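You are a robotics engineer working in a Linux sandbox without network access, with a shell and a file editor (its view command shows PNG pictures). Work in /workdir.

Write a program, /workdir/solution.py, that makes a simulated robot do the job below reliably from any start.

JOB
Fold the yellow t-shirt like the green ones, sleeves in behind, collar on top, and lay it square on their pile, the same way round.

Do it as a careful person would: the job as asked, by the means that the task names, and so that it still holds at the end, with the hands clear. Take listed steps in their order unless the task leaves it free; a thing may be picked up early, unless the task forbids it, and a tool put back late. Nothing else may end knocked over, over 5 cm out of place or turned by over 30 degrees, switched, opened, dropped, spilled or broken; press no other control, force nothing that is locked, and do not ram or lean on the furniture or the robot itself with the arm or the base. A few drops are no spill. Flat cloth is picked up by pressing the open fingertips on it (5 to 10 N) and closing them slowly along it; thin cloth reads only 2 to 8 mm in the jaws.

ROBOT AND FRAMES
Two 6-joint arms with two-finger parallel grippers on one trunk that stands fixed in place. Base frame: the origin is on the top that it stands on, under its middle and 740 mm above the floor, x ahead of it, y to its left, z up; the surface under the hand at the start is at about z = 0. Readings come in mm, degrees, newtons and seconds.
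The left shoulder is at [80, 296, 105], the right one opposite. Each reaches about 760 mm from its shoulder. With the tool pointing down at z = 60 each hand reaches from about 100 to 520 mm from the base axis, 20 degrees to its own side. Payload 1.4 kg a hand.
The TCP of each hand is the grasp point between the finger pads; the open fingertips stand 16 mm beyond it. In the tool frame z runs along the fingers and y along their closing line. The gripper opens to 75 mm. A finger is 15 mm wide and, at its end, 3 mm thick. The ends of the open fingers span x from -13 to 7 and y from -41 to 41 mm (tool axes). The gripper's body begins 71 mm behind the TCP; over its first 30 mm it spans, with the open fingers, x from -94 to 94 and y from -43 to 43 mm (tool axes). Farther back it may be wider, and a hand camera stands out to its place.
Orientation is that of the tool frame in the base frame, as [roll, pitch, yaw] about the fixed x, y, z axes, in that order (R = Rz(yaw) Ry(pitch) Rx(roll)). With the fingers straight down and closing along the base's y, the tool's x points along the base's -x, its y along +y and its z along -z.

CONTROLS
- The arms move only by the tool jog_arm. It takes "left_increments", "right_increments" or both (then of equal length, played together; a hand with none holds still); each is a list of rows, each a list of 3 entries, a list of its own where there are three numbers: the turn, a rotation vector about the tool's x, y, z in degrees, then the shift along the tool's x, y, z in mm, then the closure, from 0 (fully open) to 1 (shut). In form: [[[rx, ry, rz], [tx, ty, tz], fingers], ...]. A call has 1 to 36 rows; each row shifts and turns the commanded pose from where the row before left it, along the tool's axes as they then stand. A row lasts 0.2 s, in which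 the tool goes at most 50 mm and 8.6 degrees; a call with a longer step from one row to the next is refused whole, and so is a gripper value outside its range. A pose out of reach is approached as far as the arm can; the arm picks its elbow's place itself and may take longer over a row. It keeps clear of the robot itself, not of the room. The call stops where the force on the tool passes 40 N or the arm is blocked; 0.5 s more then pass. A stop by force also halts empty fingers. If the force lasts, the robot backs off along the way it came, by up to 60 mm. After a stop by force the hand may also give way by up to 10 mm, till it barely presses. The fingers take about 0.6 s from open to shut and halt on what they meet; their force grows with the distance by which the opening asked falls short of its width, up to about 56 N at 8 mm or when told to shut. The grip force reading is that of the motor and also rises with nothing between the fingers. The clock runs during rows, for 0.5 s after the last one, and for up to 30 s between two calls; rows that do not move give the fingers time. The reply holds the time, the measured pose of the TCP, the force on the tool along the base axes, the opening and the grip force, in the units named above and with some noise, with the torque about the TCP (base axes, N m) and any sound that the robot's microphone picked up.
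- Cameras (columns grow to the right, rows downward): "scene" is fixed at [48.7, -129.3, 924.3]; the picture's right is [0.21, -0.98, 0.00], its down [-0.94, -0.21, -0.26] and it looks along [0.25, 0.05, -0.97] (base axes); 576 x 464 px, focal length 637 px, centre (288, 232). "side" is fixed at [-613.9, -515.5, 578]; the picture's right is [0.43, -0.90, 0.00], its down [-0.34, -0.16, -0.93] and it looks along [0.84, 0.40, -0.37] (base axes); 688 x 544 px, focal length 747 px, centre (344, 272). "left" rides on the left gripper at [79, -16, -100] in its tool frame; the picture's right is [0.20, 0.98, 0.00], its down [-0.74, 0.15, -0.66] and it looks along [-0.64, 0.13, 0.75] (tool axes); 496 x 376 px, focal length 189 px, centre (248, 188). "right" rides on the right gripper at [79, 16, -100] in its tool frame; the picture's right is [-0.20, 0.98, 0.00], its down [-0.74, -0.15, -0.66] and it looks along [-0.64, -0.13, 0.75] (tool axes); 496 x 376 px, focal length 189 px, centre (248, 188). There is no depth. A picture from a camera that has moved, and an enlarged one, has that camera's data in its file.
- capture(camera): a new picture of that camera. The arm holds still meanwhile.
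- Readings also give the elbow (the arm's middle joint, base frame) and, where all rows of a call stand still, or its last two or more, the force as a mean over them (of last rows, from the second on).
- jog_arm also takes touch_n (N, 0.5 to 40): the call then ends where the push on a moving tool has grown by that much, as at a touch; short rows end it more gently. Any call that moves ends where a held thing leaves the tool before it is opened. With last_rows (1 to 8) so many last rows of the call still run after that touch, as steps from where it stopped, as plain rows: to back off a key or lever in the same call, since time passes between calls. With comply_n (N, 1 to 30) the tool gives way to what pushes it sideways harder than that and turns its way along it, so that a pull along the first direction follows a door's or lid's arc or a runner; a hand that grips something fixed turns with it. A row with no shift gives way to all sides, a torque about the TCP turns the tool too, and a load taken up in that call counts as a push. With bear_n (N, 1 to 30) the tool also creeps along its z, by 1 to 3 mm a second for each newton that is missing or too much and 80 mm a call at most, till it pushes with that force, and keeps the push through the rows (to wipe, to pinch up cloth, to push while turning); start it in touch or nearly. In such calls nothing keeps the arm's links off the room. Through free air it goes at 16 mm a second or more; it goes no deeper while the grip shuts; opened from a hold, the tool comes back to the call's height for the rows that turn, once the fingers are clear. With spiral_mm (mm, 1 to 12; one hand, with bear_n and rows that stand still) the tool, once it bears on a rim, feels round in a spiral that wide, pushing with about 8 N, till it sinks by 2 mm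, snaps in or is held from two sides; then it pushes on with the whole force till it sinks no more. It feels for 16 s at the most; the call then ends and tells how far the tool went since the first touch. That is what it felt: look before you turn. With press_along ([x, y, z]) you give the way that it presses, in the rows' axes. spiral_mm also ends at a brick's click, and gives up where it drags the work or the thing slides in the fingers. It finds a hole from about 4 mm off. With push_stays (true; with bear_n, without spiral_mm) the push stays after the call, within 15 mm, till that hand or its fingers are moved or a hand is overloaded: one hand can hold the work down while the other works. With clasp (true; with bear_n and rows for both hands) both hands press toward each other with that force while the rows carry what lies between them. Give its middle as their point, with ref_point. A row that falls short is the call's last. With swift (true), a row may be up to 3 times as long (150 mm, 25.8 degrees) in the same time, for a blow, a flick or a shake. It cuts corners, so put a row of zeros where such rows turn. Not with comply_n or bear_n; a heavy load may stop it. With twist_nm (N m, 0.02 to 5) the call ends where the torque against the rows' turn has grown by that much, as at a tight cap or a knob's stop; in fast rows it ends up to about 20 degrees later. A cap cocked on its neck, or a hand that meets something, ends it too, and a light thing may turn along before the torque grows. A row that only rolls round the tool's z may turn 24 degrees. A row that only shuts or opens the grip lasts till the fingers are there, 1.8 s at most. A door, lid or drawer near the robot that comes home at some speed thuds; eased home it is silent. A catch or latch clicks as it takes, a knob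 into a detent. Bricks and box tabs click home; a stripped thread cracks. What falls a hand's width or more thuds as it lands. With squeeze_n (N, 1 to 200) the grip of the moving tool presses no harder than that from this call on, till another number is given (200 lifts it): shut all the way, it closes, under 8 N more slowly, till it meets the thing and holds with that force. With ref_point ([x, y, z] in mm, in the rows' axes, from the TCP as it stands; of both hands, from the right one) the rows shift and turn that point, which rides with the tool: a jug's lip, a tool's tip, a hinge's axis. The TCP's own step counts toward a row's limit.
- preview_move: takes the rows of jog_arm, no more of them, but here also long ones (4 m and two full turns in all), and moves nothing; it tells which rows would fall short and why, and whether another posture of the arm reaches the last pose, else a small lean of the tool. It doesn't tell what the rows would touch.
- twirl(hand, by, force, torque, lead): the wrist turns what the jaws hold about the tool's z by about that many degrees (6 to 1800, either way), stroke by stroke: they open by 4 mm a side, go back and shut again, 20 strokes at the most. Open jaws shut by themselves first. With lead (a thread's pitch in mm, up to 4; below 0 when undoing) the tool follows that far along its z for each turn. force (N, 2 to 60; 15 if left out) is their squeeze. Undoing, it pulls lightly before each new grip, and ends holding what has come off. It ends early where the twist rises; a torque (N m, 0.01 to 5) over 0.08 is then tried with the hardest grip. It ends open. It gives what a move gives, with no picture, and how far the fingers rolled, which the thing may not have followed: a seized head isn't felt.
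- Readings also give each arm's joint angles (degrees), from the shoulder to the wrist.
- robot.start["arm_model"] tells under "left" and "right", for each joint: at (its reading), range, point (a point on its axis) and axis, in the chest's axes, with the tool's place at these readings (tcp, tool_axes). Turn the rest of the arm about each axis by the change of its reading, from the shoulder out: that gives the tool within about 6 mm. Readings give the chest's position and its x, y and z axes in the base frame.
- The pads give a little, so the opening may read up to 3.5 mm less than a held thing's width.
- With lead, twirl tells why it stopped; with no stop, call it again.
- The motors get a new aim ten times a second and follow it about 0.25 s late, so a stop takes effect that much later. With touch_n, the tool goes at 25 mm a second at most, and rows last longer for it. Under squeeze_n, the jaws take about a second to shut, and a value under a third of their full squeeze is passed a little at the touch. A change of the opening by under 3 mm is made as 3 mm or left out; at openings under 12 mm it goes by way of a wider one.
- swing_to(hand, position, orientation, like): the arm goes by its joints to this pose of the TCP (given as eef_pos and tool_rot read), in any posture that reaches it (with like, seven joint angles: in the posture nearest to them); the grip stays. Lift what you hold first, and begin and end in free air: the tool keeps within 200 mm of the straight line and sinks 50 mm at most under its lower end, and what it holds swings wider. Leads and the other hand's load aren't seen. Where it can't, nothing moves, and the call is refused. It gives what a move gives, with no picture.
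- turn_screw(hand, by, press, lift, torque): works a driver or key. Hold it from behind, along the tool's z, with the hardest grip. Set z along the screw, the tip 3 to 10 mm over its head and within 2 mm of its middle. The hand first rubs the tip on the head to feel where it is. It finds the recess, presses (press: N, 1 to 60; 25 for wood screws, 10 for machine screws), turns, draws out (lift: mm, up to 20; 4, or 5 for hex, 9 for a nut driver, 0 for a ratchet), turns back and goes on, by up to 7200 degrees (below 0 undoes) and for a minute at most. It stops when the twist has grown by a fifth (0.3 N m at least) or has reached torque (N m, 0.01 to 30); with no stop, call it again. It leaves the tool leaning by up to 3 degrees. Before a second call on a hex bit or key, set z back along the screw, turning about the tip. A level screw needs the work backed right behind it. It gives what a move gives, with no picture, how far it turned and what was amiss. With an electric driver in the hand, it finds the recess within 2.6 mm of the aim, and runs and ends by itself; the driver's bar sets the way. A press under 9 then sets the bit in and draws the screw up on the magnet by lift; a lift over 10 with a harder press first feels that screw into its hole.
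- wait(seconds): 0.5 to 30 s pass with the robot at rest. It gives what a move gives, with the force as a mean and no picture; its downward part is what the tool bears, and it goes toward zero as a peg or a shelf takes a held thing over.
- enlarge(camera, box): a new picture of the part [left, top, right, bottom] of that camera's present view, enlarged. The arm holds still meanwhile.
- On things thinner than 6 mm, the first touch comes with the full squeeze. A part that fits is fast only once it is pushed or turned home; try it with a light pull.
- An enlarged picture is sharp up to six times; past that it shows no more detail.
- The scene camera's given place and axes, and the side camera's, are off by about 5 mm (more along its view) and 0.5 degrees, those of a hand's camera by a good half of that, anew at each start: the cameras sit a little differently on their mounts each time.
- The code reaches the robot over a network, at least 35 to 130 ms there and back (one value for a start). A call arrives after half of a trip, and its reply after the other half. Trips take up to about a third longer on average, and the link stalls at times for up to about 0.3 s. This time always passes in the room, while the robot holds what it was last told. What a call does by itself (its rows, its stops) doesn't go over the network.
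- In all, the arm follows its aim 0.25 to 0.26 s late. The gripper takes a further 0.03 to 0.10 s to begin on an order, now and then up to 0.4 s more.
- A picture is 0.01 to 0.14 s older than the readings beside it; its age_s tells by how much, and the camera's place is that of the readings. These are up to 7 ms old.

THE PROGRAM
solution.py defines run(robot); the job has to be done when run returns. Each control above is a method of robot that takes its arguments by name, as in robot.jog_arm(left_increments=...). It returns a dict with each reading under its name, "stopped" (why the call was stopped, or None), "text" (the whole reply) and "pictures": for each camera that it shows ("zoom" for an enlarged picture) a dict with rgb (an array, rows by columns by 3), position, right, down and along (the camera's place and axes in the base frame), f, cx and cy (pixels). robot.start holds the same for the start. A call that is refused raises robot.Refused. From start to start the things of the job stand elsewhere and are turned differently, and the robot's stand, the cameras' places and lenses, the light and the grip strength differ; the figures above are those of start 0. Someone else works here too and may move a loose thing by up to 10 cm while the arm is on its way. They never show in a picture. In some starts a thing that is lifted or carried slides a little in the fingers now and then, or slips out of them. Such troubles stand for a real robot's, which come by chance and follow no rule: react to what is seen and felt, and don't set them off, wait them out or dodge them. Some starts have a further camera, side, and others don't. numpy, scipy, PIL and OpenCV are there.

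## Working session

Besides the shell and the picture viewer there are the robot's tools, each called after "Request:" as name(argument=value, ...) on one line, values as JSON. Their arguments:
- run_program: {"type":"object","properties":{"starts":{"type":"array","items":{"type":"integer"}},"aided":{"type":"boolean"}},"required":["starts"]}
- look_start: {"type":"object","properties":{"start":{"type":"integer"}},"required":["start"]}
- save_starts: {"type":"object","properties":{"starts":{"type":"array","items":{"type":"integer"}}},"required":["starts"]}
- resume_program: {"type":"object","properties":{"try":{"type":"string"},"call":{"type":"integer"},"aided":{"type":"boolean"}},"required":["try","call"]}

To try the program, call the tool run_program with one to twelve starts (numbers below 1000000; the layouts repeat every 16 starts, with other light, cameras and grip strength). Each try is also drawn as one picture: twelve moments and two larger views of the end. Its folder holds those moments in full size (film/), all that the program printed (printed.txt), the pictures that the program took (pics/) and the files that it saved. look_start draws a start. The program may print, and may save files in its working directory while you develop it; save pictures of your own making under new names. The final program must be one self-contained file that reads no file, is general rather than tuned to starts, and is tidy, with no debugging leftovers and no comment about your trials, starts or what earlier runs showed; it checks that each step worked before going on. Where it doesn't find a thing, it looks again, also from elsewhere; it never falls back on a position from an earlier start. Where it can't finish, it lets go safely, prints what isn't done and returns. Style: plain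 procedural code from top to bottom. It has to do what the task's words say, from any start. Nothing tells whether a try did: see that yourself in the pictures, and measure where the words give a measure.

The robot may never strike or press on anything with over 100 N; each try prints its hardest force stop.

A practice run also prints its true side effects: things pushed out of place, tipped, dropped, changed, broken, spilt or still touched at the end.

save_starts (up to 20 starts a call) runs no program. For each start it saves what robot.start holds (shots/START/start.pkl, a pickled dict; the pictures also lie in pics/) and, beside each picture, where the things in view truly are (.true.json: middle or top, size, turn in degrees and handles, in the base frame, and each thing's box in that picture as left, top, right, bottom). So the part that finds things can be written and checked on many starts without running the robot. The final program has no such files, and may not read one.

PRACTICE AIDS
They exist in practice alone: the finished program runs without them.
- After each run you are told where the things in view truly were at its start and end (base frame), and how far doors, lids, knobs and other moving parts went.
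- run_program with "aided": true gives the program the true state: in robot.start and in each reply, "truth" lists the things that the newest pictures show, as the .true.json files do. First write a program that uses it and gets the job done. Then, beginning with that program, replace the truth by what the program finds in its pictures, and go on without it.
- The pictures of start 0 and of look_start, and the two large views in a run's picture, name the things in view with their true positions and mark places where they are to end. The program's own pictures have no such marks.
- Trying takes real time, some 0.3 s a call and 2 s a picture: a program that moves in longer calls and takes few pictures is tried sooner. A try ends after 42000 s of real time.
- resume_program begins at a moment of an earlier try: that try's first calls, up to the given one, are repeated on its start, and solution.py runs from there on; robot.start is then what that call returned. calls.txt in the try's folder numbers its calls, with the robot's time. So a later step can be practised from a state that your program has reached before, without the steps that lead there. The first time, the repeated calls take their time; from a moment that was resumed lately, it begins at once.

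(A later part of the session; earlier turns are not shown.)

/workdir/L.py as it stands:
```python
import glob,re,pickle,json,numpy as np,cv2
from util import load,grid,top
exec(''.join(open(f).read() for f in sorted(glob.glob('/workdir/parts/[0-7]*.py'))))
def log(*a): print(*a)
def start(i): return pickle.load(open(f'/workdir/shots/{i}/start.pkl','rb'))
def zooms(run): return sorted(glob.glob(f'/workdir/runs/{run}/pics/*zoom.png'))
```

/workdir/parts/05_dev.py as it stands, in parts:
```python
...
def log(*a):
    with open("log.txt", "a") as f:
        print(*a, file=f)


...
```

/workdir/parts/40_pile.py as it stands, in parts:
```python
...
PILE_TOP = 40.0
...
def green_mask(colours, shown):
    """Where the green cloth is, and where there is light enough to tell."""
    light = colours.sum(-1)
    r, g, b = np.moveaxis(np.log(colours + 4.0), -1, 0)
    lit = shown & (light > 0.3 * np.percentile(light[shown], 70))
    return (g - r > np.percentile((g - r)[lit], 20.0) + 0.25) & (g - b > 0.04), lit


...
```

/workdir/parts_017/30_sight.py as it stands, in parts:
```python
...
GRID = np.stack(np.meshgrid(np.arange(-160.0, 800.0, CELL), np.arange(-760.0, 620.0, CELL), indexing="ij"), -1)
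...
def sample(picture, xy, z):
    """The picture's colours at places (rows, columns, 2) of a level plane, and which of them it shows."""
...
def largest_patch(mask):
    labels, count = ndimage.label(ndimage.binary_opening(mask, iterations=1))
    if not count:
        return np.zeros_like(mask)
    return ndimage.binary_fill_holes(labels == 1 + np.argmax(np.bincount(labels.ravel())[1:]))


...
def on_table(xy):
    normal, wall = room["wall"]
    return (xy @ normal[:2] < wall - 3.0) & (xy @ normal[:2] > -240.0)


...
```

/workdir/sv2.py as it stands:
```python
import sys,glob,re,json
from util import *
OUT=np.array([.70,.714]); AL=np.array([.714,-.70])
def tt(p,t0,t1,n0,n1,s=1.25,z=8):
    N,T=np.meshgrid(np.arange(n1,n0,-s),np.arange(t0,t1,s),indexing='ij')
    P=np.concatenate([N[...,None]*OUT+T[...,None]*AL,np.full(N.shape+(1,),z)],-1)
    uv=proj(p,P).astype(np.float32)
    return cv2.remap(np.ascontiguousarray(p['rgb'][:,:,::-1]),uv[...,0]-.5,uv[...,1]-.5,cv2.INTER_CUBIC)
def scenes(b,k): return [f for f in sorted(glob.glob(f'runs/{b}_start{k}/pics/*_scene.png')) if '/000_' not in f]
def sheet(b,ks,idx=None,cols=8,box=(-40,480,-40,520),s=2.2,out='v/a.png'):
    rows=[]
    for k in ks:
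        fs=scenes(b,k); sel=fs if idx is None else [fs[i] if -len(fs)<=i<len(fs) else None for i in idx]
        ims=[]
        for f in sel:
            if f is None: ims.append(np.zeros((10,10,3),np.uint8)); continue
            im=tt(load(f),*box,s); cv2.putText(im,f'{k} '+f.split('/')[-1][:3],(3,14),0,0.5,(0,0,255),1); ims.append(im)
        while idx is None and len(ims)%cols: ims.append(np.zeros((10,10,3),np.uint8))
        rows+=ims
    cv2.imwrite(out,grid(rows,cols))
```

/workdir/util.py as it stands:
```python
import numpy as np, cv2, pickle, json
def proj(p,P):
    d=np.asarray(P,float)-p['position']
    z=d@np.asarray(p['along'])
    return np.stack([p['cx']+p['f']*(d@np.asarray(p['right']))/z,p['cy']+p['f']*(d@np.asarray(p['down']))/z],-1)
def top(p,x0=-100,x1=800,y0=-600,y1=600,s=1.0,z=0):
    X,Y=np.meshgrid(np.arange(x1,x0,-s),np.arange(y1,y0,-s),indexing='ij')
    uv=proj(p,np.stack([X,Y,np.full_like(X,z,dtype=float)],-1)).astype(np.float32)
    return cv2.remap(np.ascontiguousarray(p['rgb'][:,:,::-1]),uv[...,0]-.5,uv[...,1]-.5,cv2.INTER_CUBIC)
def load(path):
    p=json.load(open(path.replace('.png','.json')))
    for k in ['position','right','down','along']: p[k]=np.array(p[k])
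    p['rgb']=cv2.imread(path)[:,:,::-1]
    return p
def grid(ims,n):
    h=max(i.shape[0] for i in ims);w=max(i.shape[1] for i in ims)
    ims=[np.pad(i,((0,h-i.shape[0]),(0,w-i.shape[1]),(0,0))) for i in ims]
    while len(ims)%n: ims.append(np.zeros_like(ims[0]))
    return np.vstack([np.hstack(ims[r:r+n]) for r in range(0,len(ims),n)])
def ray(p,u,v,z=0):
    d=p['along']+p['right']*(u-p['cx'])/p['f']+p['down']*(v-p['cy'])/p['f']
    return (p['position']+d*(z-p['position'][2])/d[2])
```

View /workdir/v/b.png

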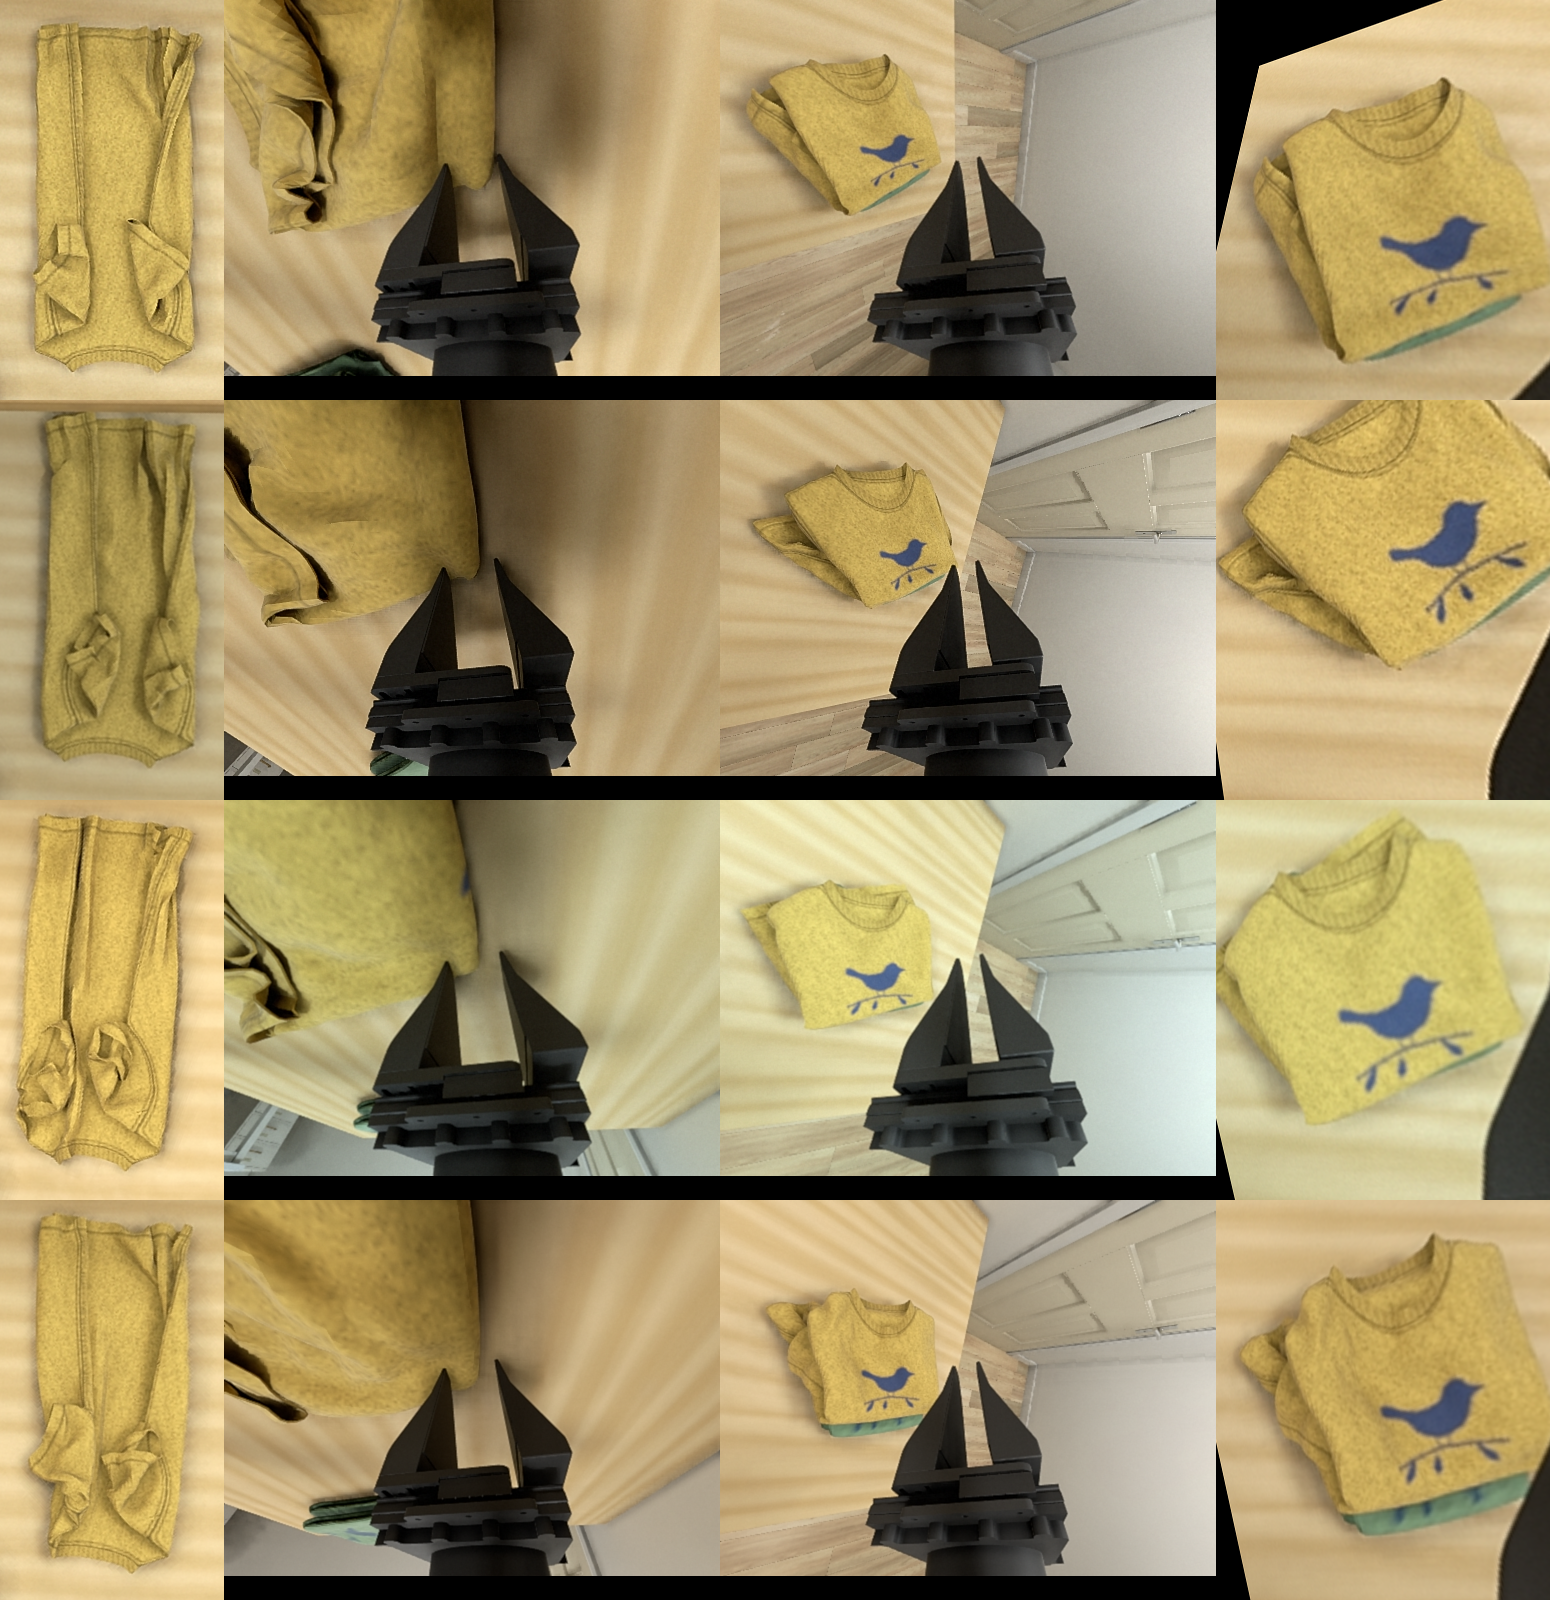

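```bash
cd /workdir && python - <<'E'
from sv2 import *
sheet('018',[20,23,25,27],idx=list(range(1,13)),cols=12,box=(-60,560,-80,520),s=3.8,out='v/a.png')
for k in (20,23,25,27): print(k,len(scenes('018',k)))
E
for k in 23 27 20; do echo == $k; head -22 runs/018_start$k/log.txt | cut -c1-200; done
```

```text
20 10
23 12
25 12
27 11
== 23
variant 7
   truth [[[195,-189,2],[161,-141,2],[174,-181,23],[252,-148,2]],[207,-104,2],0.21,78]
LOOK 2.4 area 30 print 0
  hem 194 nan [221. 193. 140.] 58
  hover 5.2 r [160,-180,45,-11,1,2] e[-7,-4,7] gap 43.5
  pinch 9.4 r [169,-172,22,-10,1,2] e[-2,2,6] gap 2.7
   truth [[[375,102,2],[290,-35,1],[245,-280,13],[225,96,1]],[262,-89,2],0.44,41]
  hover 18.4 l [403,119,30,-1,-1,2] e[-6,2,10] gap 36.9
  pinch 27.5 l [406,112,5,1,-2,2] e[-2,-6,20] gap 6.3
  widen 414 411 [2.7, -3.6, 6.5] [-10.5, -4.5, -8.2]
   truth [[[118,112,16],[357,97,2],[377,-202,2],[227,156,4]],[370,-25,2],0.42,41]
LOOK 44.2 area 61 print 0
  hem 275 68.0 [333. 395. 439.] 41
  hover 46.9 r [363,-201,29,-1,1,9] e[-6,-3,9] gap 35.4
  pinch 51.3 r [370,-195,4,0,1,10] e[0,3,16] gap 2.1
   truth [[[321,186,2],[292,-53,1],[243,-279,8],[319,105,1]],[243,-63,2],0.35,42]
  hover 60.4 l [304,173,28,-1,-1,-11] e[-8,4,8] gap 35.4
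  pinch 64.8 l [315,166,2,1,-1,-12] e[2,-3,15] gap 2.4
   truth [[[97,86,17],[353,105,15],[377,-207,1],[363,212,1]],[460,-24,2],0.58,39]
LOOK 75.9 area 85 print 0
  hem 223 10.0 [317. 331. 334.] 31
  hover 79.6 r [94,91,31,-1,1,-3] e[-3,-5,11] gap 36.9
== 27
variant 11
   truth [[[195,-189,2],[161,-141,2],[174,-181,23],[252,-148,2]],[207,-104,2],0.21,78]
LOOK 2.5 area 30 print 0
  hem 193 nan [224. 194. 141.] 58
  hover 5.3 r [162,-177,44,-11,1,1] e[-5,-1,6] gap 45.9
  pinch 15.1 r [168,-173,21,-10,1,1] e[-1,3,5] gap 2.7
   truth [[[371,166,2],[305,-46,1],[250,-277,7],[238,85,1]],[263,-80,2],0.42,41]
  hover 23.9 l [359,153,27,-1,-1,-2] e[-6,0,7] gap 37.1
  pinch 28.7 l [367,153,2,1,-1,-2] e[3,-4,18] gap 2.7
   truth [[[91,71,11],[318,102,19],[378,-199,9],[338,200,4]],[435,-26,2],0.56,49]
LOOK 41.0 area 83 print 17
  hem 221 10.0 [303. 330. 343.] 32
  hover 43.8 r [369,-194,29,-1,1,3] e[-7,-3,9] gap 35.0
  pinch 48.3 r [378,-187,3,1,1,3] e[2,4,17] gap 3.7
   truth [[[307,165,11],[272,-11,10],[236,-279,19],[349,104,16]],[278,-83,2],0.34,41]
  hover 57.3 l [291,148,29,-1,-1,-12] e[-9,2,9] gap 35.4
  pinch 61.9 l [304,143,2,1,0,-11] e[3,-4,15] gap 3.1
  widen 418 417 [-0.2, -3.1, 7.2] [9.2, 5.5, 7.0]
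   truth [[[87,86,29],[331,89,10],[364,-212,12],[340,212,6]],[444,-26,2],0.61,38]
LOOK 78.4 area 92 print 0
  hem 225 10.0 [321. 342. 340.] 32
  hover 82.1 r [70,87,33,-1,1,-12] e[-5,-4,13] gap 37.4
== 20
variant 4
   truth [[[195,-189,2],[161,-141,2],[174,-181,23],[252,-148,2]],[207,-104,2],0.21,78]
LOOK 2.4 area 31 print 0
  hem 206 nan [225. 199. 148.] 56
  hover 5.1 r [160,-176,46,-12,1,0] e[-5,-4,8] gap 45.6
  pinch 9.6 r [167,-169,22,-10,1,0] e[0,2,6] gap 0.0
  hover 12.9 r [160,-177,42,-12,1,0] e[-5,-4,10] gap 44.9
  pinch 21.9 r [167,-168,16,-10,1,0] e[-1,3,6] gap 0.0
  hover 25.2 r [160,-177,32,-11,1,0] e[-5,-5,6] gap 44.9
  pinch 34.0 r [167,-168,10,-10,1,0] e[0,2,6] gap 1.4
   truth [[[248,21,2],[239,58,12],[215,-269,32],[359,165,11]],[228,-39,13],0.35,48]
  hover 42.6 l [359,152,33,-1,-1,-24] e[-7,0,13] gap 37.1
  pinch 47.1 l [368,149,1,1,-1,-25] e[2,-5,15] gap 2.7
   truth [[[361,276,6],[526,56,2],[330,-196,14],[76,87,7]],[215,-42,2],0.72,48]
LOOK 58.6 area 107 print 0
  hem 281 7.0 [305. 310. 317.] 40
  hover 62.8 l [357,258,27,-2,-1,40] e[-9,2,7] gap 37.2 r [524,58,53,39,1,-1] e[-2,-6,14] gap 37.4
  pinch 77.5 l [365,254,1,0,0,41] e[0,-2,16] gap 6.0 r [534,71,-2,44,1,-1] e[15,10,20] gap 2.1
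   truth [[[345,264,6],[536,72,2],[318,-130,1],[98,46,1]],[166,-143,6],0.84,25]
LOOK 89.9 area 126 print 0
  flat 126 294 418 6.0 [208. 422.] 47
  hem 283 10.0 [296. 294. 293.] 44
```

View /workdir/v/a.png

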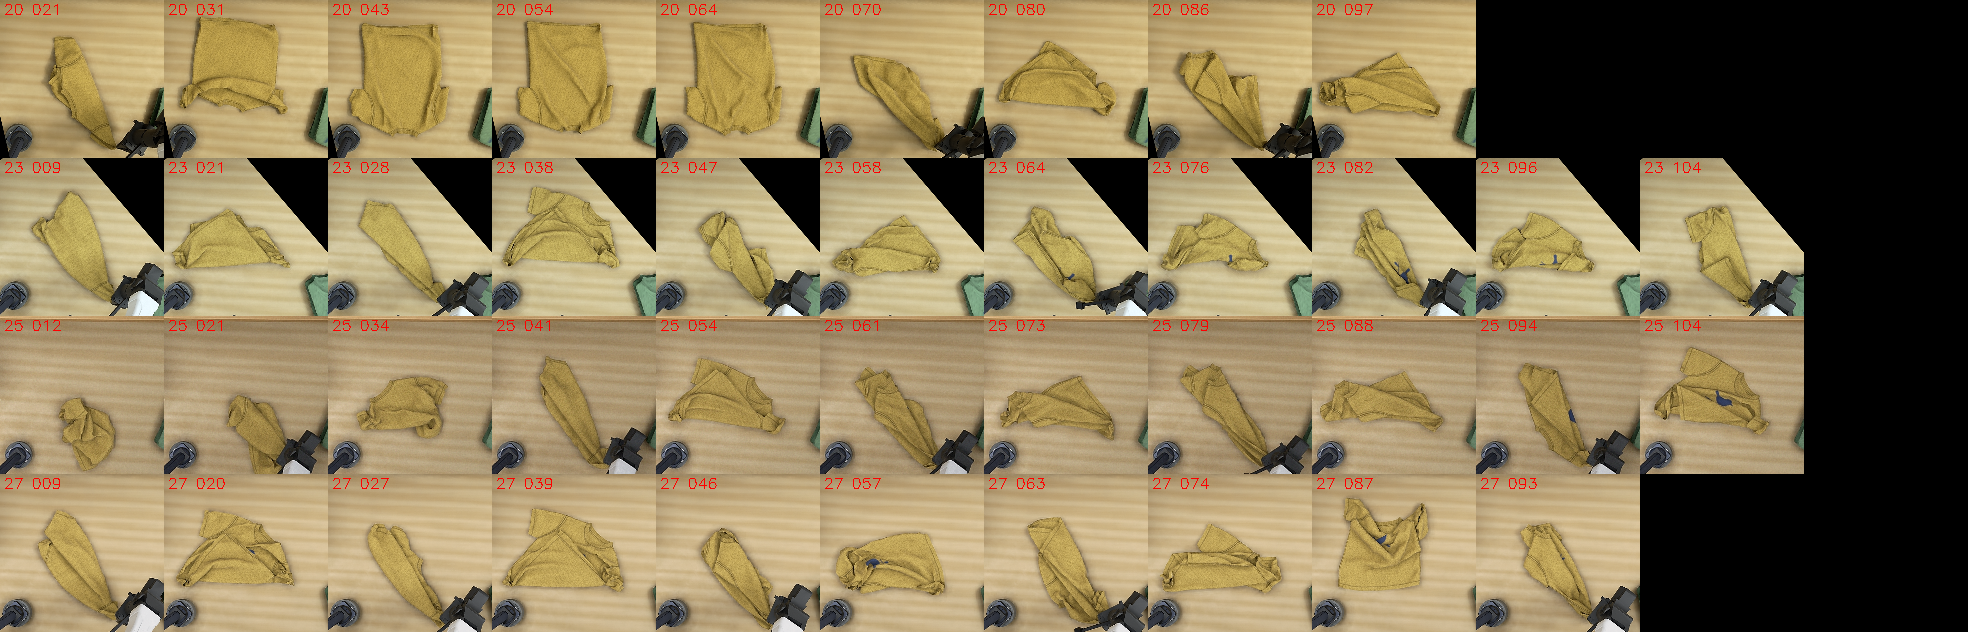

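```bash
cd /workdir && python - <<'E'
from sv2 import *
import ast
ims=[]
for b,ks in (('017',range(12)),('018',range(16,28))):
    for k in ks:
        L=open(f'runs/{b}_start{k}/log.txt').read().split('\n')
        tr=[i for i,l in enumerate(L) if 'truth' in l]
        p=[l for l in L[:tr[1]] if 'pinch' in l]
        T=ast.literal_eval(L[tr[1]].split('truth')[1].strip())
        lp=[l for l in L[tr[1]:] if 'pinch' in l][0]
        lk=[l for l in L if 'LOOK' in l][1]
        print(b,k,len(p),p[-1].split(' r ')[1][:42],'|',[t[:2] for t in T[0]],'|',lp.split('[')[1][:8],lk[10:22])
        f=scenes(b,k)[1]; P=load(f); im=tt(P,0,420,-60,470,2.1)
        for j,t in enumerate(T[0]):
            cv2.circle(im,(int((np.dot(t[:2],AL))/2.1),int((470-np.dot(t[:2],OUT))/2.1)),4,(0,0,255) if j<2 else (255,0,0),-1)
        cv2.putText(im,f'{b} {k}',(3,14),0,0.5,(0,0,255),1); ims.append(im)
cv2.imwrite('v/a.png',grid(ims,8))
E
```

```text
017 0 1 [172,-168,22,0,1,15] e[-1,4,5] gap 2.6 | [[300, -38], [326, -76], [227, -276], [410, 41]] | 392,26,4 area 89 prin
017 1 1 [170,-168,22,0,1,15] e[-2,-1,5] gap 2.8 | [[283, 43], [285, -12], [234, -284], [354, 160]] | 364,141, area 109 pri
017 2 1 [171,-167,23,1,1,15] e[2,2,6] gap 2.4 | [[291, 35], [283, 9], [243, -276], [356, 175]] | 363,155, area 105 pri
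017 3 1 [168,-170,21,-10,1,0] e[-1,2,4] gap 1.8 | [[242, -4], [252, 52], [246, -270], [333, 130]] | 339,133, area 113 pri
017 4 1 [170,-170,23,-10,1,0] e[0,1,6] gap 0.0 | [[196, -190], [163, -139], [172, -180], [254, -148]] | 251,-256 area 31 prin
017 5 1 [167,-168,23,-10,1,1] e[-2,2,6] gap 1.6 | [[267, 35], [246, 58], [243, -266], [376, 147]] | 370,124, area 101 pri
017 6 1 [168,-171,23,-9,1,1] e[-2,4,6] gap 2.0 | [[245, 12], [252, 38], [246, -267], [344, 133]] | 352,133, area 107 pri
017 7 1 [170,-167,22,0,1,15] e[1,0,5] gap 2.2 | [[280, 42], [261, 34], [243, -272], [354, 178]] | 365,158, area 100 pri
017 8 1 [167,-168,22,-10,1,1] e[-3,1,5] gap 1.6 | [[252, -20], [272, 44], [255, -270], [336, 93]] | 346,114, area 116 pri
017 9 1 [167,-172,23,-10,1,0] e[-2,2,6] gap 1.9 | [[364, 87], [252, -74], [232, -267], [236, 140]] | 246,137, area 109 pri
017 10 1 [170,-169,23,-9,1,1] e[-1,3,6] gap 1.9 | [[247, 22], [242, 45], [246, -267], [355, 137]] | 359,133, area 107 pri
017 11 1 [173,-169,23,1,1,15] e[0,2,6] gap 2.8 | [[318, 83], [309, -19], [238, -273], [339, 175]] | 348,158, area 109 pri
018 16 1 [171,-168,21,0,1,15] e[1,1,5] gap 2.9 | [[275, 13], [302, -29], [234, -274], [389, 87]] | 387,62,4 area 113 pri
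018 17 1 [167,-169,21,-10,1,0] e[-1,1,5] gap 2.7 | [[349, 69], [296, -34], [244, -279], [200, 118]] | 239,115, area 98 prin
018 18 1 [170,-172,21,-10,1,2] e[-2,3,5] gap 2.5 | [[320, 93], [295, -11], [248, -274], [251, 153]] | 243,152, area 101 pri
018 19 1 [169,-172,22,0,1,16] e[-1,2,6] gap 2.7 | [[337, 70], [287, -38], [246, -263], [319, 178]] | 334,162, area 118 pri
018 20 3 [167,-168,10,-10,1,0] e[0,2,6] gap 1.4 | [[248, 21], [239, 58], [215, -269], [359, 165]] | 368,149, area 107 pri
018 21 1 [169,-167,21,-5,1,1] e[-1,1,5] gap 2.2 | [[350, 86], [313, -25], [242, -272], [231, 147]] | 249,139, area 105 pri
018 22 1 [168,-175,21,-10,1,2] e[-2,3,5] gap 2.3 | [[326, 31], [263, 27], [254, -275], [346, 178]] | 357,157, area 106 pri
018 23 1 [169,-172,22,-10,1,2] e[-2,2,6] gap 2.7 | [[375, 102], [290, -35], [245, -280], [225, 96]] | 406,112, area 61 prin
018 24 1 [167,-171,22,-10,1,1] e[-3,2,6] gap 2.0 | [[300, -40], [300, 27], [249, -276], [323, 94]] | 351,111, area 97 prin
018 25 1 [166,-171,23,0,1,15] e[-1,0,7] gap 1.7 | [[195, -189], [164, -77], [237, -35], [249, -145]] | 262,-208 area 38 prin
018 26 1 [169,-166,22,-5,1,1] e[-1,2,6] gap 2.9 | [[312, 53], [238, 12], [243, -282], [314, 169]] | 327,149, area 108 pri
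018 27 1 [168,-173,21,-10,1,1] e[-1,3,5] gap 2.7 | [[371, 166], [305, -46], [250, -277], [238, 85]] | 367,153, area 83 prin
```

View /workdir/v/a.png

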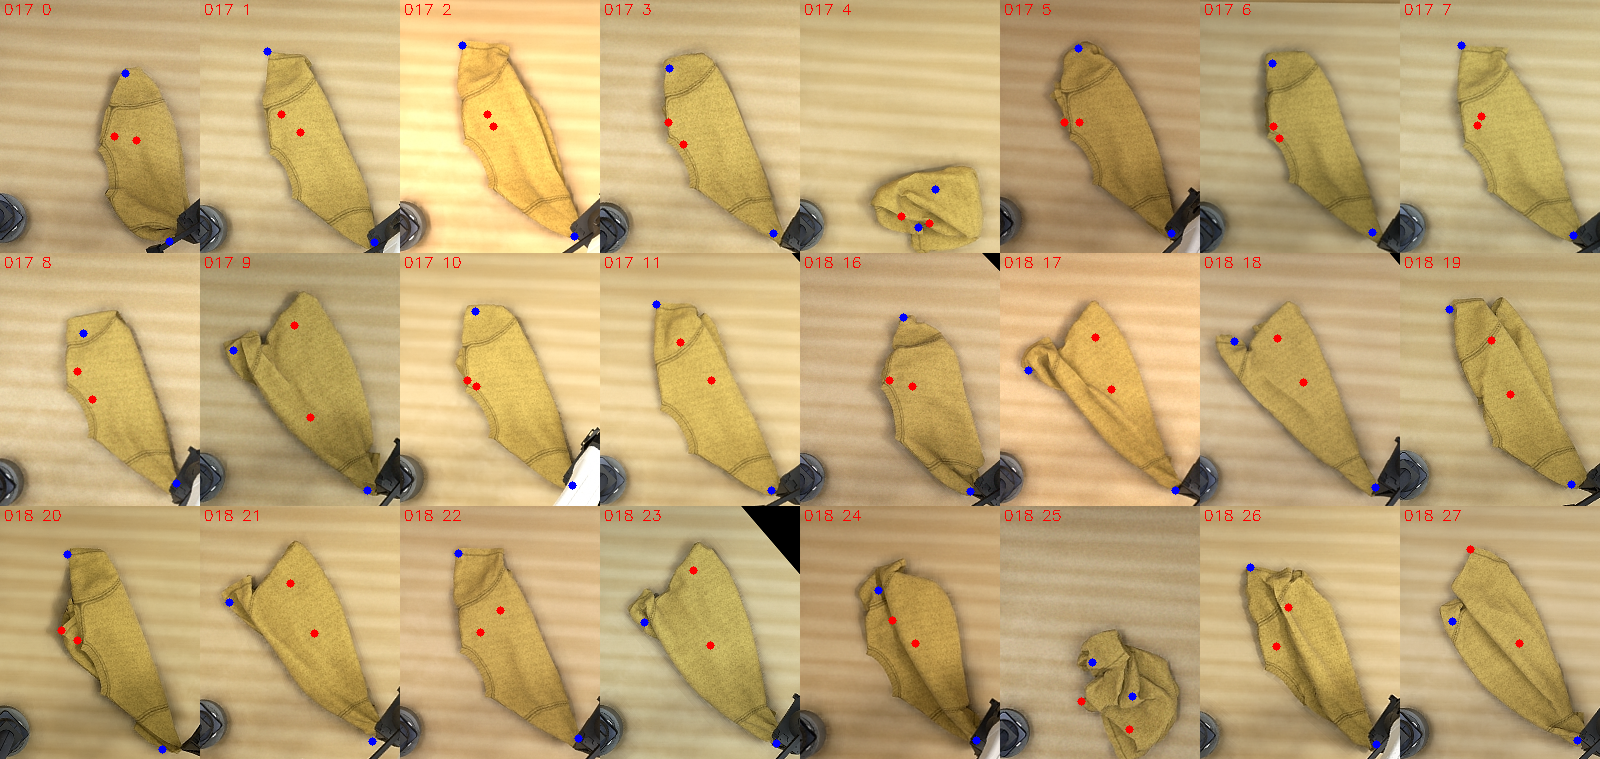

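```bash
cd /workdir && for k in 16 17 18 19 21 22 24 26; do echo == $k; awk '/flat/{f=1} f&&/HALF/{exit} f' runs/018_start$k/log.txt | grep -vE "truth|hover" | cut -c1-175 | sed 's/  */ /g' | head -16; done; grep -h widen runs/018_start*/log.txt | cut -c1-20 | tr '\n' ';'
```

```text
== 16
 flat 137 320 431 5.0 [214. 434.] 43
 edge left -1.5 [331. 261. 3.]
 edge right 13.5 [92. 59. 6.]
 edge right 4.5 [84. 65. 6.]
 pinch 74.2 l [340,251,2,4,4,-53] e[1,3,15] gap 2.2 r [96,62,5,1,0,8] e[-4,6,18] gap 2.2
 edge right -2.5 [557. 38. 11.]
 pinch 93.3 r [559,55,8,45,4,-5] e[25,3,27] gap 0.0
 edge right 9.5 [547. 45. 14.]
 pinch 98.9 r [550,56,9,45,4,-5] e[21,4,24] gap 2.9
 edge right -33.5 [ 337. -203. 1.]
 edge right -20.5 [ 320. -184. 1.]
 edge right -17.5 [ 303. -168. 1.]
 pinch 112.4 r [288,-157,-1,0,0,-20] e[4,-1,15] gap 0.0
 edge right None [ 333. -199. 3.]
 pinch 118.3 r [317,-185,-1,1,0,-20] e[7,1,13] gap 0.0
STRIP 122.0 [[60, 63, 67, 69, 70, 72, 75, 79, 78, 75], [71, 75, 76, 80, 95, 142, 167, 154, 120, 103]] [ 79. 167.]
== 17
 flat 131 309 417 20.0 [202. 427.] 44
 edge left -6.5 [331. 253. 2.]
 edge right 3.5 [94. 74. 10.]
 edge left 11.5 [347. 245. 5.]
 edge left 6.5 [337. 248. 1.]
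 pinch 88.9 l [341,237,0,1,-1,-42] e[-2,1,16] gap 3.0 r [100,66,9,-6,7,39] e[-5,4,22] gap 2.7
 edge left 11.5 [520. 49. 11.]
 edge right 2.5 [ 329. -201. 4.]
 edge left 5.5 [523. 42. 11.]
 pinch 105.9 l [525,49,12,23,17,-37] e[8,-10,27] gap 2.4 r [323,-195,1,1,-1,-21] e[9,-4,14] gap 1.8
STRIP 117.7 [[70, 74, 77, 78, 79, 79, 80, 82, 84, 89], [67, 71, 74, 78, 86, 88, 86, 89, 90, 89]] [89. 91.]
== 18
 flat 139 322 428 2.0 [211. 428.] 46
 edge left 2.5 [332. 257. 4.]
 edge right 16.5 [96. 57. 6.]
 edge right 11.5 [84. 62. 6.]
 edge right -4.5 [75. 65. 6.]
 pinch 68.0 l [339,249,2,3,3,-57] e[-4,1,15] gap 2.2 r [87,63,5,2,0,5] e[-5,8,19] gap 1.7
 edge right None [561. 42. 14.]
 pinch 86.9 r [562,59,12,45,6,-7] e[26,3,27] gap 0.0
 edge right -11.5 [552. 50. 14.]
 edge right 4.5 [550. 57. 13.]
 pinch 94.4 r [545,70,12,46,6,-7] e[27,5,29] gap 3.5
 edge right None [ 346. -212. 4.]
 pinch 105.2 r [332,-202,-1,1,-1,-25] e[6,-2,12] gap 0.0
 edge right None [ 344. -207. 3.]
 pinch 110.5 r [329,-195,-2,1,0,-25] e[9,0,13] gap 0.0
STRIP 114.2 [[60, 61, 64, 65, 66, 65, 64, 65, 67, 66], [66, 70, 75, 82, 99, 181, 181, 171, 148, 102]] [ 67. 184.]
== 19
 flat 140 322 437 2.0 [216. 427.] 44
 edge left 7.5 [339. 257. 4.]
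 edge right 20.5 [96. 51. 7.]
 edge right 0.5 [81. 56. 7.]
 pinch 74.8 l [344,247,0,4,3,-55] e[-3,1,12] gap 2.4 r [94,55,5,1,0,7] e[-5,5,19] gap 1.5
 edge left 5.5 [539. 30. 14.]
 edge right -2.5 [ 345. -217. 3.]
 pinch 94.1 l [543,36,14,27,20,-37] e[11,-13,27] gap 2.1 r [339,-211,1,2,-1,-25] e[10,-4,16] gap 2.4
STRIP 106.0 [[66, 67, 68, 74, 79, 82, 81, 86, 88, 85], [70, 72, 74, 76, 77, 76, 74, 77, 79, 78]] [88. 80.]
BAD STRIP
== 21
 flat 139 316 430 6.0 [214. 432.] 40
 edge left 5.5 [342. 262. 5.]
 edge right -5.5 [ 59. 117. 9.]
 edge right -3.5 [ 59. 109. 8.]
 pinch 71.7 l [348,251,0,5,3,-50] e[0,0,12] gap 2.2 r [62,102,8,2,2,65] e[-12,7,22] gap 2.4
 edge left -6.5 [538. 26. 10.]
 edge right 1.5 [ 325. -202. 4.]
 edge left 3.5 [537. 34. 4.]
 pinch 90.2 l [540,42,2,29,18,-33] e[12,-21,26] gap 2.6 r [319,-194,2,1,-1,-16] e[8,-2,15] gap 2.4
STRIP 97.6 [[42, 48, 51, 56, 59, 60, 59, 59, 58, 56], [62, 62, 64, 65, 65, 63, 71, 82, 88, 94]] [61. 94.]
BAD STRIP
== 22
 flat 134 310 426 22.0 [208. 426.] 46
 edge left -0.5 [343. 251. 4.]
 edge right 21.5 [88. 62. 5.]
 edge right 7.5 [71. 69. 5.]
 pinch 62.1 l [351,243,3,3,3,-57] e[-3,2,16] gap 2.1 r [82,67,5,2,0,6] e[-5,8,20] gap 2.1
REACH right -4.9 [ 87. 60. -10. -8. 0. 7. 1.]
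 edge right -9.5 [542. 43. 14.]
 edge right 8.5 [534. 57. 13.]
 pinch 78.5 r [534,71,14,40,5,-6] e[24,5,30] gap 2.3
 edge right -12.5 [ 334. -204. 4.]
 edge right -0.5 [ 318. -196. 1.]
 pinch 90.4 r [310,-187,0,1,-2,-24] e[9,-7,16] gap 1.9
STRIP 96.5 [[68, 66, 69, 74, 76, 79, 81, 84, 86, 81], [79, 83, 88, 93, 96, 98, 95, 96, 85, 77]] [86. 99.]
== 24
 flat 139 319 428 8.0 [216. 429.] 43
 edge left -3.5 [336. 260. 4.]
 edge right 33.5 [92. 82. 13.]
 edge right 11.5 [ 81. 104. 12.]
 edge right 4.5 [ 78. 111. 12.]
 pinch 71.7 l [343,252,2,4,4,-53] e[-3,3,15] gap 0.0 r [79,97,12,-5,9,56] e[-3,4,25] gap 2.9
 edge left 9.5 [340. 257. 5.]
 pinch 77.1 l [347,248,2,4,3,-53] e[-5,2,14] gap 3.2
 edge right -19.5 [558. 51. 27.]
 edge right 0.5 [547. 74. 29.]
 pinch 93.9 r [544,86,30,46,4,-4] e[25,6,40] gap 2.6
 edge right None [ 334. -214. 4.]
 pinch 104.5 r [326,-206,0,2,-3,-23] e[13,-9,13] gap 0.0
 edge right None [ 331. -208. 5.]
 pinch 109.8 r [326,-203,0,2,-3,-24] e[15,-9,12] gap 0.0
STRIP 113.5 [[69, 74, 72, 71, 77, 77, 78, 81, 85, 88], [78, 83, 83, 86, 86, 138, 169, 160, 140, 110]] [ 88. 172.]
== 26
 flat 130 302 426 5.0 [212. 424.] 48
 edge left 7.5 [340. 246. 2.]
 edge right 3.5 [102. 43. 9.]
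 pinch 69.9 l [353,240,0,2,0,119] e[4,3,14] gap 2.5 r [112,40,9,1,1,18] e[-9,5,21] gap 2.2
 edge right -6.5 [553. 38. 16.]
 edge right 3.5 [548. 45. 15.]
 pinch 86.6 r [551,59,16,45,-2,3] e[21,1,30] gap 2.1
 edge right -19.5 [ 346. -207. 4.]
 edge right -2.5 [ 328. -196. 2.]
 pinch 99.1 r [320,-189,1,1,-2,-28] e[9,-9,16] gap 2.0
STRIP 105.3 [[69, 69, 71, 75, 82, 91, 96, 102, 101, 99], [73, 75, 80, 85, 86, 86, 84, 82, 78, 72]] [103. 87.]
  widen 360 356 [-2.;  widen 376 363 [1.6;  widen 389 381 [-1.;  widen 405 395 [1.6;  widen 416 411 [0.9;  widen 412 407 [-0.;  widen 414 411 [2.7;  widen 349 342 [-3.;  widen 387 386 [2.2;  widen 403 393 [2.6;  widen 368 352 [-1.;  widen 384 361 [2.2;  widen 396 393 [2.1;  widen 412 401 [2.3;  widen 261 255 [4.0;  widen 277 264 [4.0;  widen 413 408 [1.6;  widen 416 409 [0.9;  widen 418 417 [-0.;  widen 362 357 [-1.;  widen 413 408 [-0.;
```

```bash
cd /workdir && awk '/^def fold_hem_up/,0' parts_017/60_fold.py; for k in 1 2 5 6 7 9 10 11; do echo == $k; awk '/STRIP/{f=1} f&&/PILE/{exit} f' runs/017_start$k/log.txt | grep -E "hover|edge|pinch|half|BOX|STOP|ARMS" | tail -9 | cut -c1-175 | sed 's/  */ /g'; done; grep -B6 -A3 STOP runs/018_start18/log.txt | cut -c1-330; grep -B5 -A2 STOP runs/018_start16/log.txt | cut -c1-250
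```

```text
def fold_hem_up(robot, strip, body):
    """Folds the strip's lower part up over its back. Returns the folded shirt's box, or None."""
    frame = body_frame(strip, body["axis"])
    axis, across = frame["axis"], left_of(frame["axis"])
    crease = frame["length"] - FOLDED[0]
    middle = np.nanmedian(edges_along(strip["points"], frame["hem"], axis, np.arange(290.0, 380.0, 10.0)).mean(1))
    places = {h: near_hem(strip, frame, -s) for h, s in SIDE.items()}
    shift = middle - 0.5 * (places["right"][1] - places["left"][1])
    wishes, steps = {}, {}
    for hand, (station, offset) in places.items():
        xy = frame["hem"] + station * axis - SIDE[hand] * (offset - 22.0) * across
        steps[hand] = 2.0 * (crease - station) * axis + shift * across
        wishes[hand] = (xy, heading(across), 30.0, xy + steps[hand])
    log("HALF", last["time"], round(frame["length"]), round(frame["width"]), np.round(list(places.values())).tolist(), round(shift))  # DEV
    held = take_hold(robot, grips_for(wishes), {h: s * across for h, s in SIDE.items()}, depth=22.0)
    if held is None or not carry(robot, leaned_apart({h: arc(h, held[h], steps[h], 24.0, rise=0.38) for h in SIDE}), 170.0):
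        return None
    show("  half")  # DEV
    let_go(robot, {h: -14.0 * s * across + 4.0 * axis for h, s in SIDE.items()}, gap=20.0)
    folded = look(robot)
    return folded, box_of(folded, axis)
== 1
 hover 105.8 l [383,243,22,6,12,122] e[-10,4,2] gap 38.0 r [518,87,47,34,1,-1] e[-5,-8,27] gap 35.4
 edge left -5.5 [403. 238. 10.]
 edge right 1.5 [527. 95. 16.]
 edge left -3.5 [410. 234. 10.]
 pinch 112.7 l [428,222,9,12,14,123] e[7,9,21] gap 4.1 r [524,109,10,37,2,-1] e[12,-2,30] gap 2.3
 half 116.5 l [164,-47,34,0,1,63] e[4,6,10] gap 3.9 r [252,-140,46,0,2,-4] e[-11,5,22] gap 2.3
BOX 121.8 [249. -44.] -138 [200. 212.] 0.98 10
== 2
 edge right 8.5 [102. 21. 5.]
 pinch 115.3 r [108,22,4,2,0,23] e[-4,10,18] gap 3.1
 hover 125.4 l [391,242,26,9,9,-41] e[-10,1,6] gap 35.3 r [500,94,30,34,1,-1] e[-5,-7,10] gap 36.8
 edge left 1.5 [405. 239. 7.]
 edge right -5.5 [514. 106. 12.]
 edge right 1.5 [511. 119. 12.]
 pinch 131.2 l [413,231,6,13,10,-41] e[-1,5,19] gap 1.8 r [510,127,11,40,1,-1] e[23,5,31] gap 3.1
 half 135.3 l [136,-39,33,2,5,-106] e[4,8,9] gap 1.8 r [248,-105,30,-1,5,1] e[0,1,6] gap 3.1
BOX 144.9 [235. -31.] -139 [196. 215.] 0.98 11
== 5
 hover 107.4 l [407,237,29,10,15,-51] e[-13,3,9] gap 35.6 r [521,100,29,38,0,1] e[-7,-7,9] gap 35.2
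 edge left -30.5 [426. 233. 5.]
 edge right None [535. 114. 16.]
 edge left 36.5 [447. 211. 7.]
 pinch 114.8 l [440,221,3,15,16,-52] e[7,1,20] gap 5.2 r [535,126,16,45,-1,1] e[18,3,37] gap 2.0
 half 118.9 l [147,-32,32,3,4,-114] e[6,10,8] gap 3.2 r [229,-129,31,-1,4,5] e[-2,-5,7] gap 2.0
BOX 123.5 [225. -51.] -134 [184. 197.] 0.93 10
== 6
 hover 95.3 l [397,237,27,9,9,-42] e[-12,1,7] gap 37.7 r [513,88,29,34,1,-2] e[-9,-9,9] gap 35.4
 edge left 1.5 [412. 234. 7.]
 edge right 0.5 [529. 102. 13.]
 pinch 98.9 l [423,225,6,13,10,-42] e[2,4,19] gap 2.0 r [531,116,13,40,2,-3] e[20,3,34] gap 1.7
 half 103.0 l [153,-50,35,3,5,-104] e[3,7,11] gap 2.0 r [266,-136,34,-1,4,-6] e[-2,1,10] gap 1.7
BOX 107.9 [257. -50.] -139 [198. 218.] 0.98 12
== 7
 edge left 1.5 [393. 238. 7.]
 edge right -6.5 [528. 113. 14.]
 edge right -23.5 [517. 121. 14.]
STOP stopped in row 7 (left hand): the arm was blocked (arm near the other arm); the commanded pose is now the measured one [] [([405.0, 236.0, 8.0], [0.2, 0.7, 1.7]), ([499.0
STOP None ['row 6 (row 6: the arm would meet the other arm; short by 3.0 mm and 0.0 degrees)'] [([405.0, 235.0, 6.0], [-7.1, 5.3, 6.7]), ([498.0, 146.0, 15.0], [7.7, 5.7, 7.6]
STOP stopped in row 7 (left hand): the arm was blocked (arm near the other arm); the commanded pose is now the measured one [] [([406.0, 236.0, 8.0], [-0.5, -0.6, 1.8]), ([499
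 pinch 140.8 l [406,236,8,12,14,121] e[0,0,0] gap 3.2 r [500,145,17,41,2,-3] e[0,0,0] gap 6.2
 half 144.9 l [140,-37,33,3,4,57] e[4,10,9] gap 3.0 r [229,-99,28,-1,4,-1] e[-2,1,4] gap 6.2
BOX 150.1 [237. -53.] -136 [174. 211.] 0.95 9
== 9
 edge right None [518. 94. 21.]
 edge left -1.5 [412. 227. 8.]
 pinch 119.0 l [427,219,6,11,14,125] e[5,8,18] gap 2.2 r [504,107,14,36,2,0] e[3,1,33] gap 0.0
ARMS -10.0
 hover 120.9 r [504,89,23,33,1,-1] e[-3,-7,3] gap 36.3
 edge right None [512. 99. 14.]
 pinch 124.4 r [507,100,6,35,1,-1] e[13,-11,26] gap 1.9
 half 128.4 l [162,-51,37,0,1,65] e[5,5,13] gap 2.2 r [246,-130,47,0,2,-2] e[-5,1,23] gap 1.9
BOX 133.7 [238. -39.] -140 [203. 197.] 0.97 10
== 10
 pinch 144.3 r [126,20,9,2,0,34] e[-3,8,20] gap 6.8
 hover 154.2 l [390,234,26,6,11,-53] e[-12,2,6] gap 35.0 r [515,85,31,34,0,1] e[-6,-8,11] gap 36.6
 edge left 13.5 [406. 231. 4.]
 edge right -8.5 [530. 99. 16.]
 edge left 15.5 [400. 234. 4.]
 edge right 4.5 [524. 110. 15.]
 pinch 161.5 l [405,235,3,11,11,-54] e[4,1,18] gap 2.2 r [525,121,15,41,-1,0] e[23,3,35] gap 2.5
 half 165.8 l [120,-4,15,28,0,-121] e[2,14,-9] gap 2.2 r [237,-122,32,0,-1,3] e[2,-5,8] gap 2.5
BOX 175.4 [233. -37.] -138 [186. 221.] 0.98 13
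== 11
 edge right -0.5 [173. 81. 7.]
 pinch 102.1 r [180,73,7,2,2,32] e[-9,10,21] gap 2.4
 hover 112.0 l [396,245,19,13,6,-26] e[-16,3,-1] gap 35.1 r [520,98,30,39,2,-2] e[-2,-3,10] gap 37.4
 edge left -1.5 [411. 242. 2.]
 edge right None [530. 107. 10.]
 edge left 8.5 [419. 235. 4.]
 pinch 119.0 l [424,225,3,16,7,-27] e[6,1,20] gap 2.9 r [533,121,9,46,2,-2] e[25,7,30] gap 2.4
 half 123.2 l [143,-62,33,3,5,-91] e[4,3,9] gap 2.8 r [255,-140,32,-2,5,-5] e[-2,0,8] gap 2.4
BOX 132.6 [247. -58.] -128 [209. 220.] 0.97 12
BOX 144.7 [280. -36.] -134 [255. 158.] 0.98 9
   truth [[[258,-67,44],[221,-63,20],[306,-18,17],[212,-41,10]],[195,-127,2],0.27,69]
PILE 148.0 [ 413. -270.  290.   45.  -15.   90.    1.] [ 522.  -363.9   29.7   -0.1   -1.8   16. ] 0.88 1.3
  crease left -124 78
  crease right -118 67
  hover 152.0 l [317,96,21,34,0,0] e[-2,4,1] gap 43.1 r [394,9,24,1,29,87] e[0,-2,1] gap 41.4
STOP stopped in row 3 (left hand): the force on the tool passed its limit at 40 N (the readings are from after the stop); the commanded pose is now the measured one [] [([321.0, 94.0, 14.0], [-0.3, 0.8, 2.1]), ([398.0, 12.0, 10.0], [4.8, 1.4, 0.6])]
  edge left -30.5 [321.  95.  14.]
  edge right 3.5 [398.  12.  10.]
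  edge left -27.5 [314.  65.  15.]
  pinch 170.5 l [314,70,9,17,-1,9] e[11,1,21] gap 0.0 r [410,-11,5,13,32,108] e[12,12,21] gap 1.4
  hover 172.4 l [322,85,29,15,-1,9] e[-3,0,9] gap 50.0
  edge left 7.5 [324.  83.  11.]
  pinch 175.8 l [317,71,9,17,-1,9] e[12,1,21] gap 2.9
TURN [510. 330.] 46 [-11. -10.  -9.  -9.  -8.] [array([670.,  24., 320.,  78.,  -3.,  21.,   1.]), array([763., -67., 320., 103.,   9.,  79.,   1.]), array([ 467., -183.,   26.,   47.,   21.,   -4.,    1.]), array([ 560., -274.,   36.,   15.,   21., 
STOP stopped in row 5 (right hand): the held thing left the tool; the commanded pose is now the measured one [] [([267.0, 38.0, 123.0], [0.2, 0.4, 0.5]), ([362.0, -46.0, 123.0], [-0.6, -0.5, 0.5])]
```

```bash
cd /workdir && tail -8 runs/018_start19/log.txt | cut -c1-200; python - <<'E'
from L import *
fs=sorted(glob.glob('runs/018_start19/pics/*right.png'))[-4:]
ims=[cv2.imread(f) for f in fs[:2]]
for f in fs:
    p=load(f); colours, shown = sample(p, GRID, PILE_TOP); sh=shown&on_table(GRID)
    greenish, lit = green_mask(colours, sh); green=largest_patch(lit&greenish)
    blue = lit & (colours[..., 2] > 1.16 * colours[..., 1]) & ndimage.binary_dilation(green, iterations=8)
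    print(f[-13:],sh.sum(),green.sum()*4,blue.sum(),np.median(colours[green],axis=0) if green.any() else None, np.percentile((colours[...,2]/(colours[...,1]+1))[green],[50,90,95,99]) if green.any() else None)
cv2.imwrite('v/a.png',np.hstack(ims))
E
```

```text
PILE 139.2 [ 237. -513.  290.   45.  -15.  -90.    1.] [ 466.1 -442.4   17.1   -1.4    0.9   26.9] 0.73 2.1
   truth [[[202,-98,44],[173,-92,34],[233,-53,22],[168,-39,13]],[151,-128,2],0.26,71]
PILE 141.1 [ 366. -442.  290.   45.  -15.  -90.    1.] [ 332.9 -350.2   64.4  -25.6  -24.2 -267. ] 0.36 0.2
   truth [[[202,-98,44],[173,-92,34],[233,-53,22],[168,-39,13]],[151,-128,2],0.26,71]
PILE 144.5 [ 283. -250.  290.   45.  -15.   90.    1.] [ 470.9 -454.7   17.5   -3.    -2.5   16.8] 0.79 4.4
   truth [[[202,-98,44],[173,-92,34],[233,-53,22],[168,-39,13]],[151,-128,2],0.26,71]
   truth [[[202,-98,44],[173,-92,34],[233,-53,22],[168,-39,13]],[151,-128,2],0.26,71]
UNFINISHED the pile of green t-shirts can't be seen
083_right.png 102883 10732 304 [185.28796 225.28308 174.0945 ] [0.76567155 0.85886776 0.92003214 1.00326879]
086_right.png 86962 29360 247 [156.01033 187.27336 146.9878 ] [0.77543905 0.86155629 1.02048352 1.30593538]
088_right.png 73677 20 0 [ 81.180336 106.4987    73.875694] [0.68568981 0.70098541 0.70557253 0.70924223]
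090_right.png 125703 11900 9 [190.03511 227.82663 178.28937] [0.77906668 0.79153877 0.79489294 0.80350989]
```

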